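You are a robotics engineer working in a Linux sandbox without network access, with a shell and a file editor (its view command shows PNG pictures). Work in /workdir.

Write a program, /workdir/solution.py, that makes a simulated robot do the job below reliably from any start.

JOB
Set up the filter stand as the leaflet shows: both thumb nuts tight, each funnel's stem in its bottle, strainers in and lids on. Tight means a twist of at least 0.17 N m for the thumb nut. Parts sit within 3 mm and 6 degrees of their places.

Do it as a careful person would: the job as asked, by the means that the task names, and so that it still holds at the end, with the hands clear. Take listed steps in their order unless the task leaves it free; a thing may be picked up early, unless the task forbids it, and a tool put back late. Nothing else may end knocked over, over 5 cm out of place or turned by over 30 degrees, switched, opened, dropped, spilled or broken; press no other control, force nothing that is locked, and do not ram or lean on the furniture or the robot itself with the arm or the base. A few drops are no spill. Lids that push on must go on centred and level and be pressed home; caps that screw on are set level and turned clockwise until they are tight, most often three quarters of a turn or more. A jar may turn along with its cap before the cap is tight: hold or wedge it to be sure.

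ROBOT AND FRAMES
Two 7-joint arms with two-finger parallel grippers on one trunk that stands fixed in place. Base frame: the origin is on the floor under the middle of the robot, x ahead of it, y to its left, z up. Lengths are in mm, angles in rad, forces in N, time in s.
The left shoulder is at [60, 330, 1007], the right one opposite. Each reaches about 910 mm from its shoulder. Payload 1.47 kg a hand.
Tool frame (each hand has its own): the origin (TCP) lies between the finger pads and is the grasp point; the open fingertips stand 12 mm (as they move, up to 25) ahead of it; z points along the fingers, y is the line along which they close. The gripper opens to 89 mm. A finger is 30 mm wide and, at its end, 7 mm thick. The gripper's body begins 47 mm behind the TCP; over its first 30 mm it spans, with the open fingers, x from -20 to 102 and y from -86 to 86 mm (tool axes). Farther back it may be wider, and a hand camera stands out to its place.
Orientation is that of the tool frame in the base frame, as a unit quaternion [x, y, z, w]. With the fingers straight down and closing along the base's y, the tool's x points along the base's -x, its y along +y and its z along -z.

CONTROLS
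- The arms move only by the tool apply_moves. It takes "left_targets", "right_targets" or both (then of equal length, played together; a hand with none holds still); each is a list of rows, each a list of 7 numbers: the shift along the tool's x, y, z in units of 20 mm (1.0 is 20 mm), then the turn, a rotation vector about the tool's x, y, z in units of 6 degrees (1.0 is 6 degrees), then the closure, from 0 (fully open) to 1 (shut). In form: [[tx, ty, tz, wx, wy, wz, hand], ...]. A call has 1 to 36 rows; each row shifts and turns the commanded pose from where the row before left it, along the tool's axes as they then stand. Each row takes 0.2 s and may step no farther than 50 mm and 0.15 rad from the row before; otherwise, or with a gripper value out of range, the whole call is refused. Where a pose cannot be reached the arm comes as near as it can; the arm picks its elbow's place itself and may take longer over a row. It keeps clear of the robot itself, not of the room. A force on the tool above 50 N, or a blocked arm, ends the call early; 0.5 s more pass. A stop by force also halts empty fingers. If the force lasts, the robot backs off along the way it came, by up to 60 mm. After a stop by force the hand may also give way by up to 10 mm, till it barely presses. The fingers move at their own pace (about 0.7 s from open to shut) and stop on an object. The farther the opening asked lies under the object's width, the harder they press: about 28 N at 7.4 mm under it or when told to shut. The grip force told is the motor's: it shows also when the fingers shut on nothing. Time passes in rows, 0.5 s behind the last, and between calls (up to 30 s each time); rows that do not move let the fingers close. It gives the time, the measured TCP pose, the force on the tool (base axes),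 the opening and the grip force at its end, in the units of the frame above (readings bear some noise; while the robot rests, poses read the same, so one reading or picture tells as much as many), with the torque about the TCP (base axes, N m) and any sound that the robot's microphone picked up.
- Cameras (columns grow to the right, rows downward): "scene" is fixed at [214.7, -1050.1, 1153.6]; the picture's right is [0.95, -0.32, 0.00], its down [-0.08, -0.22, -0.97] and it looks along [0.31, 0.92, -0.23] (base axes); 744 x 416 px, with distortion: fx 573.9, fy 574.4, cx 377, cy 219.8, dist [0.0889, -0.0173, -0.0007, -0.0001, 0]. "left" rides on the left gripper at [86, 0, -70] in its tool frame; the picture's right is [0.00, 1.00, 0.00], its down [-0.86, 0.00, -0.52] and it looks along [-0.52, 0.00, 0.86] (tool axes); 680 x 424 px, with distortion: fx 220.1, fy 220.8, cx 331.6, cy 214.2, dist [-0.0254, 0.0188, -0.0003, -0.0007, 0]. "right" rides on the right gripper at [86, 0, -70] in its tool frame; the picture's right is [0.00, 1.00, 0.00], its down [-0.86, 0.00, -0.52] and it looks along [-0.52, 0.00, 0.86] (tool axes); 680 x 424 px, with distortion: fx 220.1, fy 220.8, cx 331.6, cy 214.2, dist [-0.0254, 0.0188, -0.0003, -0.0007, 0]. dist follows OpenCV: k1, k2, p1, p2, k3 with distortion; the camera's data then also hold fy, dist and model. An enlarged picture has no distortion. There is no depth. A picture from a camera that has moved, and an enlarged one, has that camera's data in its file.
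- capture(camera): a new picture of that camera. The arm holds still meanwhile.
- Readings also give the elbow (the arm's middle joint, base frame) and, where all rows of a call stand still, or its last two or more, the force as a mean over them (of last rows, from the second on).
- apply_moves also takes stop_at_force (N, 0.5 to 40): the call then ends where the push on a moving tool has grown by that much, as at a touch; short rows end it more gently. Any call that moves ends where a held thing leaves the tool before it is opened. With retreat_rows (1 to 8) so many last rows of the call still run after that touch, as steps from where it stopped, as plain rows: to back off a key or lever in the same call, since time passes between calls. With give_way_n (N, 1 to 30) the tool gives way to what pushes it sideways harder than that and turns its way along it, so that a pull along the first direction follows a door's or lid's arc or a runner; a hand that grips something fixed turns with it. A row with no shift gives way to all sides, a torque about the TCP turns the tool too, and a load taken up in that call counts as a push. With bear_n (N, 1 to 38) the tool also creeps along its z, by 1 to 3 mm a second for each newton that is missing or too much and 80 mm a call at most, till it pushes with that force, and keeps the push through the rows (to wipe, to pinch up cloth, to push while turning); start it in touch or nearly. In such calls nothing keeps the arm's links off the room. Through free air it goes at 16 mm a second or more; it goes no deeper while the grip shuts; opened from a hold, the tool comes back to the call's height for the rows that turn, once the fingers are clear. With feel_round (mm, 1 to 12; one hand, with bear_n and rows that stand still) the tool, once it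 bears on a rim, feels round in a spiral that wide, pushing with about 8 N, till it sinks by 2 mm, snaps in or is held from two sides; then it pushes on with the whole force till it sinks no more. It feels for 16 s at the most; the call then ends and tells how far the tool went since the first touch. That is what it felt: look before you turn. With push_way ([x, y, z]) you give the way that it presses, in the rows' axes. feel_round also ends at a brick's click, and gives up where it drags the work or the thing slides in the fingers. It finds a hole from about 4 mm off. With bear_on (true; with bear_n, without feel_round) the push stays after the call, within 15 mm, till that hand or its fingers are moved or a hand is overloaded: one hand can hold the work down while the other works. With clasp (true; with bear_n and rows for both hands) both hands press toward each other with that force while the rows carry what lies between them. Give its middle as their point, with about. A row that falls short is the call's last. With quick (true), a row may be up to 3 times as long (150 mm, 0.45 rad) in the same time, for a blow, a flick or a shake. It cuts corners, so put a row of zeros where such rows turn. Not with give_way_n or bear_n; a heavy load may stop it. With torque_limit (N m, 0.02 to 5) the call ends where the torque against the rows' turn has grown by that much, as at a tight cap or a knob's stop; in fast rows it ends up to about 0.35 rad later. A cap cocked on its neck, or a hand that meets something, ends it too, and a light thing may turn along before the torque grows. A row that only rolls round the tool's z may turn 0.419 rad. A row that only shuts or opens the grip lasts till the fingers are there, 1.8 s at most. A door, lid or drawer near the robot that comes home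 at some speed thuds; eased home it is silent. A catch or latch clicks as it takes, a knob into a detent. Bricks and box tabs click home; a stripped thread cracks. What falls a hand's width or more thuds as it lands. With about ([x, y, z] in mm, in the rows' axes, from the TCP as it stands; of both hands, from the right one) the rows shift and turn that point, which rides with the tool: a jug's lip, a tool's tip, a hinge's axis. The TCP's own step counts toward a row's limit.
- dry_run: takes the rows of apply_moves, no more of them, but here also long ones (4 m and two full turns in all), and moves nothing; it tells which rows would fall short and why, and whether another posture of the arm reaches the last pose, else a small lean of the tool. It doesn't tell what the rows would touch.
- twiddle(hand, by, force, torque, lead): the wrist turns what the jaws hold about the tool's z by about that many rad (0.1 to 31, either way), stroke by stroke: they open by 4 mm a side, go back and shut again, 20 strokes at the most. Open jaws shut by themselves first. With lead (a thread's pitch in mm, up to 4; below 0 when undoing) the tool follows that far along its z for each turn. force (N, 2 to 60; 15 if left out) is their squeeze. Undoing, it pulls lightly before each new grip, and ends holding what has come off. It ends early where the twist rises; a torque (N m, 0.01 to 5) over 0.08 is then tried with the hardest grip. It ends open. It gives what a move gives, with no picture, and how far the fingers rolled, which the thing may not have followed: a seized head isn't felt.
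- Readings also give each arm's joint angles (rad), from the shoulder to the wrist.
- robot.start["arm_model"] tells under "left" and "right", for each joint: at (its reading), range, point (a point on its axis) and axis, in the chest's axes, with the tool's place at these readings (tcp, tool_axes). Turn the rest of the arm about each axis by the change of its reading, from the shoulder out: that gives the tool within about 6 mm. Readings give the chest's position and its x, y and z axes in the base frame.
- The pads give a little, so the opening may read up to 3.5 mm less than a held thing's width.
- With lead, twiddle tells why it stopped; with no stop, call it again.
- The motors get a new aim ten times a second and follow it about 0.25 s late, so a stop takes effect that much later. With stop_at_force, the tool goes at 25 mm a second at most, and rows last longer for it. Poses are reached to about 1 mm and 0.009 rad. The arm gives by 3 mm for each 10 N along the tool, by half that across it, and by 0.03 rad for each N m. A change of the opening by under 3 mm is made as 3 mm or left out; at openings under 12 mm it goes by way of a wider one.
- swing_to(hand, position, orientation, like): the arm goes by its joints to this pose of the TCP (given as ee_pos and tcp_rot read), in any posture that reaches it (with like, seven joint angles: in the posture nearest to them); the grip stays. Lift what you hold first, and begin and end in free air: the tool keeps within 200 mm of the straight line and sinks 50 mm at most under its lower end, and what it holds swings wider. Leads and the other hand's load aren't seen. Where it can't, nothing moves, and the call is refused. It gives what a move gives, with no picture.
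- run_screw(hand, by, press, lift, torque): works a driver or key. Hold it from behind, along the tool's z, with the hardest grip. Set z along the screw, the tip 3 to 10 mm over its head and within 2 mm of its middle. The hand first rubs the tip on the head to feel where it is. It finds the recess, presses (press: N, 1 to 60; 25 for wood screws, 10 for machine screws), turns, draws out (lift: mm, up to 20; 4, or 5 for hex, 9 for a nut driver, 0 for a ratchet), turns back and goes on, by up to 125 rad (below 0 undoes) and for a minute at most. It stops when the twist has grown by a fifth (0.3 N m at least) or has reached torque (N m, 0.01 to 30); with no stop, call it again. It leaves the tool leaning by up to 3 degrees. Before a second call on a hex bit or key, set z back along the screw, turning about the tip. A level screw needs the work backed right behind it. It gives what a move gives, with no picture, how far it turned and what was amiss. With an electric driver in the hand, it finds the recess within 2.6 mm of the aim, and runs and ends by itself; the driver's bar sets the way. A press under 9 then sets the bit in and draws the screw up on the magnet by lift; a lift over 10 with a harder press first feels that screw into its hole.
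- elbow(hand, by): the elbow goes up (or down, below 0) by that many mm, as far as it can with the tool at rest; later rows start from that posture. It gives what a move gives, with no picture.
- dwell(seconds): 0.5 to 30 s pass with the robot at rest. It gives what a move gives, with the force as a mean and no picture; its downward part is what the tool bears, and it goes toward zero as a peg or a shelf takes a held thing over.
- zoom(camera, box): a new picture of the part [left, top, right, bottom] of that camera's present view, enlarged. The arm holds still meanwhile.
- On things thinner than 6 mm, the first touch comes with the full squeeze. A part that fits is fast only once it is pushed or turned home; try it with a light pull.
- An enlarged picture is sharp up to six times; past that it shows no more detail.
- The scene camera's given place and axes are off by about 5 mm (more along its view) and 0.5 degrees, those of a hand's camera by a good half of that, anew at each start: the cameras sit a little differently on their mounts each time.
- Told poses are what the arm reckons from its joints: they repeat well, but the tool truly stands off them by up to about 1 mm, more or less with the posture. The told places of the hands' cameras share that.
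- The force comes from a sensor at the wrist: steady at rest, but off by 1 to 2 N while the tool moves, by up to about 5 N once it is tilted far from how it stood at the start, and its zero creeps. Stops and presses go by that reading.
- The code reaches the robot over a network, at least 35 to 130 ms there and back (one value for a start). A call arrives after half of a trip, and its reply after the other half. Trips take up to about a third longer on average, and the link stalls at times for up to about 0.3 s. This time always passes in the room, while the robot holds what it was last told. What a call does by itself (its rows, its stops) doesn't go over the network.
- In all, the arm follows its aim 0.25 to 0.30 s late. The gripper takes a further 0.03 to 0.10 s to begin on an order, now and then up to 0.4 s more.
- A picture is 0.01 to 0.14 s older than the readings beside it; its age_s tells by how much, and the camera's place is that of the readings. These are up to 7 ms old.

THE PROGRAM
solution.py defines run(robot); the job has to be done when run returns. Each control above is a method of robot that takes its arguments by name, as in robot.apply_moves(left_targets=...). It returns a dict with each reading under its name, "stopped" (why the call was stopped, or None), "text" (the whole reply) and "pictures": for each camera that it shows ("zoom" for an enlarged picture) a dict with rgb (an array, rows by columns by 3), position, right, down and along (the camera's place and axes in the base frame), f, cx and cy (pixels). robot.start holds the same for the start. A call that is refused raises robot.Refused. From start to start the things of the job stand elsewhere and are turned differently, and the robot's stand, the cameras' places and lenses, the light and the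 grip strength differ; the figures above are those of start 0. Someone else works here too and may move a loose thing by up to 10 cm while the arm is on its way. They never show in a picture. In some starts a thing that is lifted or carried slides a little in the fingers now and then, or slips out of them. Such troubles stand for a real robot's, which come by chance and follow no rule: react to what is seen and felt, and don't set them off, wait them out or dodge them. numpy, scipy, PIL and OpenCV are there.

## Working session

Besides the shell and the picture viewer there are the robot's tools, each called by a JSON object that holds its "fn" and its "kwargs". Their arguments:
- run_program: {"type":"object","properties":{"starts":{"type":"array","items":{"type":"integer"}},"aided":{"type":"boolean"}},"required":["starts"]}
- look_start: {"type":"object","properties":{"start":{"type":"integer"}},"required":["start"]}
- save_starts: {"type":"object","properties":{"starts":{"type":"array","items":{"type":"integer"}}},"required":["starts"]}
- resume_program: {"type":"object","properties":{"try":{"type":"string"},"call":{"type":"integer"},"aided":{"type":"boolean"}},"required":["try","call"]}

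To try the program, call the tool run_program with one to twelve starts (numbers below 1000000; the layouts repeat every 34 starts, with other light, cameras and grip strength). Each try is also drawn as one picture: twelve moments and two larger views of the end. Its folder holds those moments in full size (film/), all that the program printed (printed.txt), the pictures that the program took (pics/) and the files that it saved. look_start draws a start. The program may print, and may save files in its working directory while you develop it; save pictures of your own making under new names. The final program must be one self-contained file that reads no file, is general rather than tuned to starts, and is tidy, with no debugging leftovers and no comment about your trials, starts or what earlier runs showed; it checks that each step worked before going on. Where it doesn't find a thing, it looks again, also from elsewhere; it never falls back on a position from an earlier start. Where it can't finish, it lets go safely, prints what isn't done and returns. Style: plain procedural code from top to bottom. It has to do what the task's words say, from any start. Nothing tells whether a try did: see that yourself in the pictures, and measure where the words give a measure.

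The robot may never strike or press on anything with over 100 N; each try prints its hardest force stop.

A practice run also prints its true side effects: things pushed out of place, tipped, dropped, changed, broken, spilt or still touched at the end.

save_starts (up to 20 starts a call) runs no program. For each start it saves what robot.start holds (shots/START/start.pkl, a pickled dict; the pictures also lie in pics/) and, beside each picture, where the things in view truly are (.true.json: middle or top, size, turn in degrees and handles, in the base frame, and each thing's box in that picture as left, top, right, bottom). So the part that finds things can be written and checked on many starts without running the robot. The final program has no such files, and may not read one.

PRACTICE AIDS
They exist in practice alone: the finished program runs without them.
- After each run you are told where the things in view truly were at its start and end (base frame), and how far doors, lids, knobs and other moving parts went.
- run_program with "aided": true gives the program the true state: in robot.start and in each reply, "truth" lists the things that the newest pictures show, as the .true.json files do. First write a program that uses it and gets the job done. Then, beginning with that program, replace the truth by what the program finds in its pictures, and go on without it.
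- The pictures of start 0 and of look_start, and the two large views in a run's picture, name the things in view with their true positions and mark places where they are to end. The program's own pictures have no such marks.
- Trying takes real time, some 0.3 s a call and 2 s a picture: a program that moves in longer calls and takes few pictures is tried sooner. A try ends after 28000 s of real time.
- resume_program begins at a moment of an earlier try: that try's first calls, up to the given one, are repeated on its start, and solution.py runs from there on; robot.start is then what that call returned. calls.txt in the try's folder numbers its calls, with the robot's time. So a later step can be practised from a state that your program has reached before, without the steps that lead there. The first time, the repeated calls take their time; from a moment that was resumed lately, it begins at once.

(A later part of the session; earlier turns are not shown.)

```bash
cd /workdir && wc -l src/*.py && ls runs | tail -20
```

```text
   23 src/10_head.py
  186 src/20_shapes.py
  153 src/30_fit.py
  230 src/40_arm.py
  328 src/50_plan.py
   60 src/60_look.py
  169 src/65_find.py
  169 src/70_survey.py
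  334 src/80_job.py
   33 src/90_run.py
 1685 total
033_start107
033_start114
033_start118
033_start125
034_start136
034_start137
034_start138
034_start139
035_start137
036_start137
037_start140
037_start141
037_start142
037_start143
038_start144
038_start145
038_start146
038_start147
038_start148
038_start149
```

```bash
cd /workdir && cat src/10_head.py src/20_shapes.py src/40_arm.py
```

```text
"""Sets up the filter stand in the leaflet's order: bottles, posts, bridge, nuts, funnels, strainers, lids.

Lengths are in mm, angles in rad. A pose is a 4 x 4 matrix; a part's own frame has its origin
under the middle of its foot and z up.
"""
import collections
import functools
import itertools
import operator
from types import SimpleNamespace

import cv2
import numpy as np
from scipy import ndimage
from scipy.spatial import distance
from scipy.spatial.transform import Rotation

DEG = np.pi / 180
UP = np.array([0.0, 0.0, 1.0])
HANDS = ("left", "right")
TABLE = 740.0
first = operator.itemgetter(0)


# ---------------------------------------------------------------- poses

def frame(position=(0, 0, 0), turn=(0, 0, 0)):
    pose = np.eye(4)
    pose[:3, :3] = Rotation.from_rotvec(np.array(turn, float)).as_matrix()
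    pose[:3, 3] = position
    return pose


def upright(x, y, z, yaw=0.0):
    return frame((x, y, z), (0, 0, yaw))


def inverse(pose):
    return np.linalg.inv(pose)


def carry(pose, points):
    return np.asarray(points, float) @ pose[:3, :3].T + pose[:3, 3]


def shifted(pose, shift):
    return frame(shift) @ pose


def turned(pose, turn, point):
    return frame(point, turn) @ frame(-np.asarray(point, float)) @ pose


def turn_of(pose):
    return Rotation.from_matrix(pose[:3, :3]).as_rotvec()


def yaw_of(pose):
    return np.arctan2(pose[1, 0], pose[0, 0])


def lean_of(pose):
    return np.arccos(np.clip(pose[2, 2], -1, 1))


def wrap(angle, period=2 * np.pi):
    return (angle + period / 2) % period - period / 2


def norm(vectors):
    return np.linalg.norm(vectors, axis=-1)


# ---------------------------------------------------------------- shapes of the parts

def lathe(levels, x=0.0, y=0.0, solid=True):
    """A round body or hole; levels are (z, radius)."""
    z, radius = np.array(levels, float).T
    return SimpleNamespace(round=True, z=z, a=radius, b=radius, at=np.array([x, y, 0.0]), solid=solid)


def prism(levels, x=0.0, y=0.0, solid=True):
    """A four-sided body or hole; levels are (z, half length, half width)."""
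    z, a, b = np.array(levels, float).T
    return SimpleNamespace(round=False, z=z, a=a, b=b, at=np.array([x, y, 0.0]), solid=solid)


POST_X, BOTTLE_X = 88.0, 36.0
SHAPES = {
    "base": [prism([(0, 108, 48), (24, 108, 48)])]
    + [lathe([(18, 24.6), (23, 24.6), (24, 25.6)], s * BOTTLE_X, solid=False) for s in (-1, 1)]
    + [prism([(6, 7.2, 7.2), (23, 7.2, 7.2), (24, 8.2, 8.2)], s * POST_X, solid=False) for s in (-1, 1)],
    "bridge": [prism([(0, 106, 29), (12, 106, 29)])]
    + [lathe([(0, 23.2), (11, 23.2), (12, 24.2)], s * BOTTLE_X, solid=False) for s in (-1, 1)]
    + [lathe([(0, 4.7), (11, 4.7), (12, 5.7)], s * POST_X, solid=False) for s in (-1, 1)],
    "bottle": [lathe([(0, 24), (64, 24), (78, 11.3), (92, 11.3)]), lathe([(78, 9.3), (92, 9.3)], solid=False)],
    "post": [prism([(0, 6.95, 6.95), (146.5, 6.95, 6.95)]), lathe([(146.5, 3.85), (169, 3.85), (170, 2.9)])],
    "nut": [lathe([(0, 12.2), (13, 12.2)]), lathe([(0, 4.2), (13, 4.2)], solid=False)],
    "funnel": [lathe([(0, 3.5), (34, 3.7), (64, 22.7), (68.3, 22.7)]), lathe([(68.3, 27), (82, 27)]),
               lathe([(34, 2.6), (69.5, 21.3), (69.6, 24.4), (81, 24.4), (82, 25.3)], solid=False)],
    "strainer": [lathe([(0, 2), (32, 20.5)]), lathe([(32, 24), (40.3, 24)]), lathe([(40.3, 27), (51, 27)]),
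                 lathe([(1, 1.6), (33.2, 19.4), (33.4, 22), (51, 23.3)], solid=False)],
    "lid": [lathe([(0, 22), (6, 22)]), lathe([(6, 27), (9.5, 27), (12, 7), (26.6, 7)])],
    "block": [prism([(0, 55, 45), (26, 55, 45)])],
    "rack": [prism([(0, 78, 78), (78, 78, 78)])]
    + [lathe([(72, 23.5), (78, 23.5)], 40 * s, 40 * t, solid=False) for s in (-1, 1) for t in (-1, 1)],
}

# The edges of one fully open finger that stand out against the table, in the tool frame.
FINGER_EDGES = np.array([[(-10, 44.4, 10.15), (10, 44.4, 10.15)], [(-14.5, 44.4, -8), (-14.5, 44.4, 7)],
                         [(14.1, 47.4, 11.13), (14.1, 50.4, 11.13)], [(16, 51.3, 0), (16, 51.3, 9)]])


def height_of(kind):
    return max(body.z[-1] for body in SHAPES[kind])


def middle_of(kind, pose):
    return carry(pose, (0, 0, height_of(kind) / 2))


def depth_in(body, points):
    """About how deep the points lie in a body; below zero outside of it."""
    x, y, z = np.moveaxis(points - body.at, -1, 0)
    a, b = np.interp(z, body.z, body.a), np.interp(z, body.z, body.b)
    side = a - np.hypot(x, y) if body.round else np.minimum(a - abs(x), b - abs(y))
    beyond = 0 if body.solid else 1.0
    return np.minimum(side, np.minimum(z - body.z[0], body.z[-1] - z) + beyond)


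def hidden(kind, points, eye):
    """Which points (in a part's frame) that part hides from the eye."""
    way = eye - points
    way /= norm(way)[:, None]
    samples = points[:, None] + way[:, None] * (0.6 * 1.13 ** np.arange(48))[:, None]
    inside = np.zeros(samples.shape[:2], bool)
    for body in SHAPES[kind]:
        if body.solid:
            inside |= depth_in(body, samples) > 0.12
        else:
            inside &= depth_in(body, samples) < -0.12
    return inside.any(axis=1)


def outline(kind, eye, spacing):
    """Points and directions of the edges that a part shows to an eye given in its frame."""
    points, ways = [], []

    def line(p, q):
        count = max(1, int(norm(q - p) / spacing))
        if norm(q - p) > 2:
            points.append(p + np.outer((np.arange(count) + 0.5) / count, q - p))
            ways.append(np.tile((q - p) / norm(q - p), (count, 1)))

    if kind == "fingers":
        for ends in np.vstack([FINGER_EDGES, FINGER_EDGES * (1, -1, 1)]):
            line(*ends)
        return np.vstack(points), np.vstack(ways)
    for body in SHAPES[kind]:
        if body.round:
            offset = eye - body.at
            for z, radius in zip(body.z, body.a):
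                angle = np.linspace(0, 2 * np.pi, max(10, int(2 * np.pi * radius / spacing)), endpoint=False)
                points.append(body.at + np.c_[radius * np.cos(angle), radius * np.sin(angle), z + 0 * angle])
                ways.append(np.c_[-np.sin(angle), np.cos(angle), 0 * angle])
            for i in range(len(body.z) - 1 if body.solid else 0):
                slope = (body.a[i + 1] - body.a[i]) / (body.z[i + 1] - body.z[i])
                cosine = (body.a[i] + slope * (offset[2] - body.z[i])) / (norm(offset[:2]) + 1e-6)
                for sign in (-1, 1) if abs(cosine) < 1 else ():
                    angle = np.arctan2(offset[1], offset[0]) + sign * np.arccos(cosine)
                    line(*[body.at + (body.a[j] * np.cos(angle), body.a[j] * np.sin(angle), body.z[j])
                           for j in (i, i + 1)])
        else:
            corners = [[body.at + (s * a, t * b, z) for s, t in ((1, 1), (-1, 1), (-1, -1), (1, -1))]
                       for z, a, b in zip(body.z, body.a, body.b)]
            for i, k in itertools.product(range(len(corners)), range(4)):
                line(corners[i][k - 1], corners[i][k])
                if i:
                    line(corners[i - 1][k], corners[i][k])
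    points, ways = np.vstack(points), np.vstack(ways)
    seen = ~hidden(kind, points, eye)
    return points[seen], ways[seen]


def tip_reach(width):
    """How far the fingertips stand ahead of the TCP at this opening."""
    return np.sqrt(55.0 ** 2 - (width / 2 - 9.0) ** 2) - 30.0


def hand_boxes(width):
    """The camera and the gripper as boxes (low corner, high corner) in the tool frame."""
    tip, half = tip_reach(width), width / 2
    boxes = [((60, -24, -105), (104, 24, -55)), ((-38, -62, -200), (38, 62, -62)), ((-20, -45, -62), (20, 45, -47)),
             ((-56, -22, -132), (-38, 22, -77))]
    for sign in (-1, 1):
        for x, inner, outer, back, front in ((15, 0, 8, 22, 0), (15, 0, 13, 42, 22), (14, 2, 28, 62, 40),
                                             (16, -half + 10, 40, 95, 58)):
            y = sorted((sign * (half + inner), sign * (half + outer)))
            boxes.append(((-x, y[0], tip - back), (x, y[1], tip - front)))
    return np.array(boxes, float)


def behind_boxes(boxes, points, eye):
    way = (points - eye)[:, None]
    way = np.where(abs(way) < 1e-9, 1e-9, way)
    low, high = (boxes[:, 0] - eye) / way, (boxes[:, 1] - eye) / way
    enter, leave = np.minimum(low, high).max(axis=2), np.maximum(low, high).min(axis=2)
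    return ((enter < leave) & (enter < 1) & (leave > 0)).any(axis=1)


# ---------------------------------------------------------------- the arms

class Trouble(Exception):
    """A step did not work."""


state = SimpleNamespace()


def call(control, **arguments):
    try:
        reply = getattr(state.robot, control)(**arguments)
    except state.robot.Refused as refusal:
        raise Trouble(f"{control} was refused ({refusal})") from refusal
    if "left_ee_pos" in reply:
        state.reading = reply
    return reply


def tool_of(hand):
    pose = frame(state.reading[hand + "_ee_pos"])
    pose[:3, :3] = Rotation.from_quat(state.reading[hand + "_tcp_rot"]).as_matrix()
    return pose


def width_of(hand):
    return state.reading[hand + "_gripper_width"]


def force_of(hand):
    return np.array(state.reading[hand + "_force"])


def twist_of(hand):
    return state.reading[hand + "_torque"][2]


def joints_of(hand):
    return np.array(state.reading[hand + "_joint angles"])


def tool_pose(position, heading, tilt=0.0):
    """Fingers down, the camera on the side of the heading, and the fingers leaning that way by tilt."""
    return frame(position, (0, 0, heading)) @ np.diag([1.0, -1.0, -1.0, 1.0]) @ frame(turn=(0, tilt, 0))


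def heading_of(tool):
    return np.arctan2(tool[0, 1], -tool[1, 1])


def shoulder(hand):
    return state.chest + state.model[hand]["point"][0]


def bearing(hand, point):
    x, y, _ = point - shoulder(hand)
    return np.arctan2(y, x)


def forward(hand, joints):
    """The tool's pose, the joints' axes and a point on each."""
    model = state.model[hand]
    axes, points = np.array(model["axis"]), np.array(model["point"])
    turns = Rotation.from_rotvec(axes * (joints - model["at"])[:, None]).as_matrix()
    turn, shift = np.eye(3), state.chest
    for i in range(7):
        own_shift = points[i] - turns[i] @ points[i]
        axes[i], points[i] = turn @ axes[i], turn @ points[i] + shift
        turn, shift = turn @ turns[i], shift + turn @ own_shift
    pose = np.eye(4)
    pose[:3, :3], pose[:3, 3] = turn @ np.array(model["tool_axes"]).T, turn @ model["tcp"] + shift
    return pose, axes, points


def follow(hand, joints, goal, rounds=2, twist=None):
    """Joint angles for a pose by least change, as the arm finds them, or with the upper arm rolled to twist."""
    for _ in range(rounds):
        pose, axes, points = forward(hand, joints)
        effect = np.vstack([np.cross(axes, pose[:3, 3] - points).T / 300, axes.T])
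        error = np.r_[(goal[:3, 3] - pose[:3, 3]) / 300, turn_of(goal @ inverse(pose))]
        if twist is not None:
            effect, error = np.vstack([effect, np.eye(7)[2]]), np.r_[error, twist - joints[2]]
        step = effect.T @ np.linalg.solve(effect @ effect.T + 1e-4 * np.eye(len(error)), error)
        joints = joints + step / max(1.0, abs(step).max() / 0.4)
    return joints


def postures_along(hand, joints, poses):
    return list(itertools.accumulate(poses, functools.partial(follow, hand), initial=joints))


def posture(hand, goal):
    """The wanted joint angles at a pose: the elbow up, and the left one off the side wall."""
    mirror = -1 if hand == "left" else 1
    azimuth = bearing(hand, goal[:3, 3])
    seed = np.array([mirror * azimuth, 0.4, 0, 1.5, 0, 1.0, -mirror * wrap(heading_of(goal) - azimuth)])
    level = follow(hand, seed, goal, 10, twist=0.0)
    return follow(hand, level, goal, 3, twist=-np.clip(level[1], -0.5, 0.5) if hand == "left" else 0.0)


def supple(hand, joints):
    """Whether the joints are inside their ranges and the wrist is away from its singular posture."""
    low, high = np.array(state.model[hand]["range"]).T
    return ((joints > low + 0.1) & (joints < high - 0.1)).all() and abs(joints[4]) < 1.7 and joints[5] > 0.17


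def comfortable(hand, joints, goal):
    """Whether these joint angles reach the pose with room to move."""
    off = inverse(goal) @ forward(hand, joints)[0]
    return norm(off[:3, 3]) < 3 and norm(turn_of(off)) < 0.02 and 0.47 < joints[3] < 2.9 and supple(hand, joints)


def stretch(hand, tool):
    """How far the wrist is from the shoulder; the arm spans 635 at the most."""
    way = tool[:3, 3] - 247 * tool[:3, 2] - shoulder(hand)
    along = way @ tool[:3, 2]
    return np.hypot(along, norm(way - along * tool[:3, 2]) - 76)


def within_reach(hand, tool, limit=625.0):
    """The pose, drawn level toward the shoulder as far as the arm's length asks."""
    for _ in range(4):
        azimuth = bearing(hand, tool[:3, 3])
        excess = max(0.0, stretch(hand, tool) - limit)
        tool = shifted(tool, -excess * np.array([np.cos(azimuth), np.sin(azimuth), 0]))
    return tool


def between(hand, start, goal, step=40.0, turn=0.14, wrist=None):
    """Poses from start to goal; from its last joint's angle on, the wrist rolls the way that its range allows."""
    azimuths = [bearing(hand, pose[:3, 3]) for pose in (start, goal)]
    rolls = [wrap(heading_of(pose) - azimuth) for pose, azimuth in zip((start, goal), azimuths)]
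    if wrist is not None:
        wrist *= 1 if hand == "left" else -1
        rolls[0] = wrist + wrap(rolls[0] - wrist)
    headings = np.add(azimuths, rolls)
    if abs(wrap(headings[1] - headings[0])) < 0.2:
        headings[1] = headings[0] + wrap(headings[1] - headings[0])
    leans = [inverse(tool_pose(pose[:3, 3], heading)) @ pose for pose, heading in zip((start, goal), headings)]
    change, roll = turn_of(inverse(leans[0]) @ leans[1]), headings[1] - headings[0]
    shift = goal[:3, 3] - start[:3, 3]
    count = int(np.ceil(max(norm(shift) / step, np.hypot(roll, norm(change)) / turn, 1)))
    return [tool_pose(start[:3, 3] + t * shift, headings[0] + t * roll) @ leans[0] @ frame(turn=t * change)
            for t in np.arange(1, count + 1) / count]


def rows_for(start, poses, closure):
    steps = [inverse(a) @ b for a, b in zip([start] + poses, poses)]
    return [[*map(float, step[:3, 3] / 20), *map(float, turn_of(step) / (6 * DEG)), closure] for step in steps]


def steps_to(start, goal, step):
    """Poses along the straight line from start to the position of goal."""
    shift = (goal - start)[:3, 3]
    count = int(np.ceil(norm(shift) / step - 0.01))
    return [shifted(start, shift * (i + 1) / count) for i in range(count)]


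def check_hold(hand):
    part = state.held[hand]
    if part and width_of(hand) < part.grip.width - 5.5:
        part.pose, part.lost, state.held[hand] = tool_of(hand) @ part.in_hand, True, None
        raise Trouble(f"the {part.kind} is out of the fingers")


def drive(hand, poses, **options):
    """Moves through the poses; tells why the move was stopped, or None.

    Rows go on from the commanded pose, of which state.aim keeps track.
    """
    rows = rows_for(state.aim[hand], poses, state.closure[hand])
    size = int(np.ceil(len(rows) / np.ceil(len(rows) / 36)))
    for i in range(0, len(rows), size):
        stopped = call("apply_moves", **{hand + "_targets": rows[i:i + size]}, **options)["stopped"]
        if stopped:
            break
    off = inverse(poses[-1]) @ tool_of(hand)
    share = 1.0 if stopped or norm(off[:3, 3]) > 7 else 0.0 if options else 0.4
    state.aim[hand] = poses[-1] @ frame(share * off[:3, 3], share * turn_of(off))
    check_hold(hand)
    return stopped


def glide(hand, poses, **options):
    """Moves through poses at which nothing should be met."""
    if drive(hand, poses + poses[-1:], **options) or norm(force_of(hand)) > 14:
        raise Trouble(f"the {hand} hand met something")
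    if norm((tool_of(hand) - poses[-1])[:3, 3]) > 15:
        raise Trouble(f"the {hand} hand did not get there")


def slide(hand, goal, step=30.0, **options):
    """Moves straight to a pose near by."""
    glide(hand, between(hand, state.aim[hand], goal, step, 0.1), **options)


def settle(hand, goal, point=(0, 0, 15), tolerance=0.5):
    """Moves to a pose near by and corrects until a point that rides with the tool is right above its place."""
    for _ in range(3):
        slide(hand, goal)
        if norm((carry(goal, point) - carry(tool_of(hand), point))[:2]) < tolerance:
            break


def closure_for(width):
    return float(np.clip(1 - width / 88.8, 0, 1))


def set_opening(hand, *widths):
    """Takes the fingers through these openings, a row for each."""
    state.closure[hand] = closure_for(widths[-1])
    call("apply_moves", **{hand + "_targets": [[0.0] * 6 + [closure_for(width)] for width in widths]})


def swing(hand, joints):
    """Takes the arm by its joints to these angles; where that is refused, by rows along the same way."""
    start = joints_of(hand)
    pieces = int((abs(joints - start) / np.r_[[0.9] * 6, 1.5]).max()) + 1
    for last, stop in itertools.pairwise(np.linspace(start, joints, pieces + 1)):
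        pose = forward(hand, stop)[0]
        try:
            stopped = call("swing_to", hand=hand, position=pose[:3, 3].tolist(), like=stop.tolist(),
                           orientation=Rotation.from_matrix(pose[:3, :3]).as_quat().tolist())["stopped"]
        except Trouble:
            stopped = drive(hand, [forward(hand, angles)[0] for angles in np.linspace(last, stop, 36)])
        state.aim[hand] = tool_of(hand)
        check_hold(hand)
        if stopped:
            raise Trouble(f"the {hand} arm met something")
```

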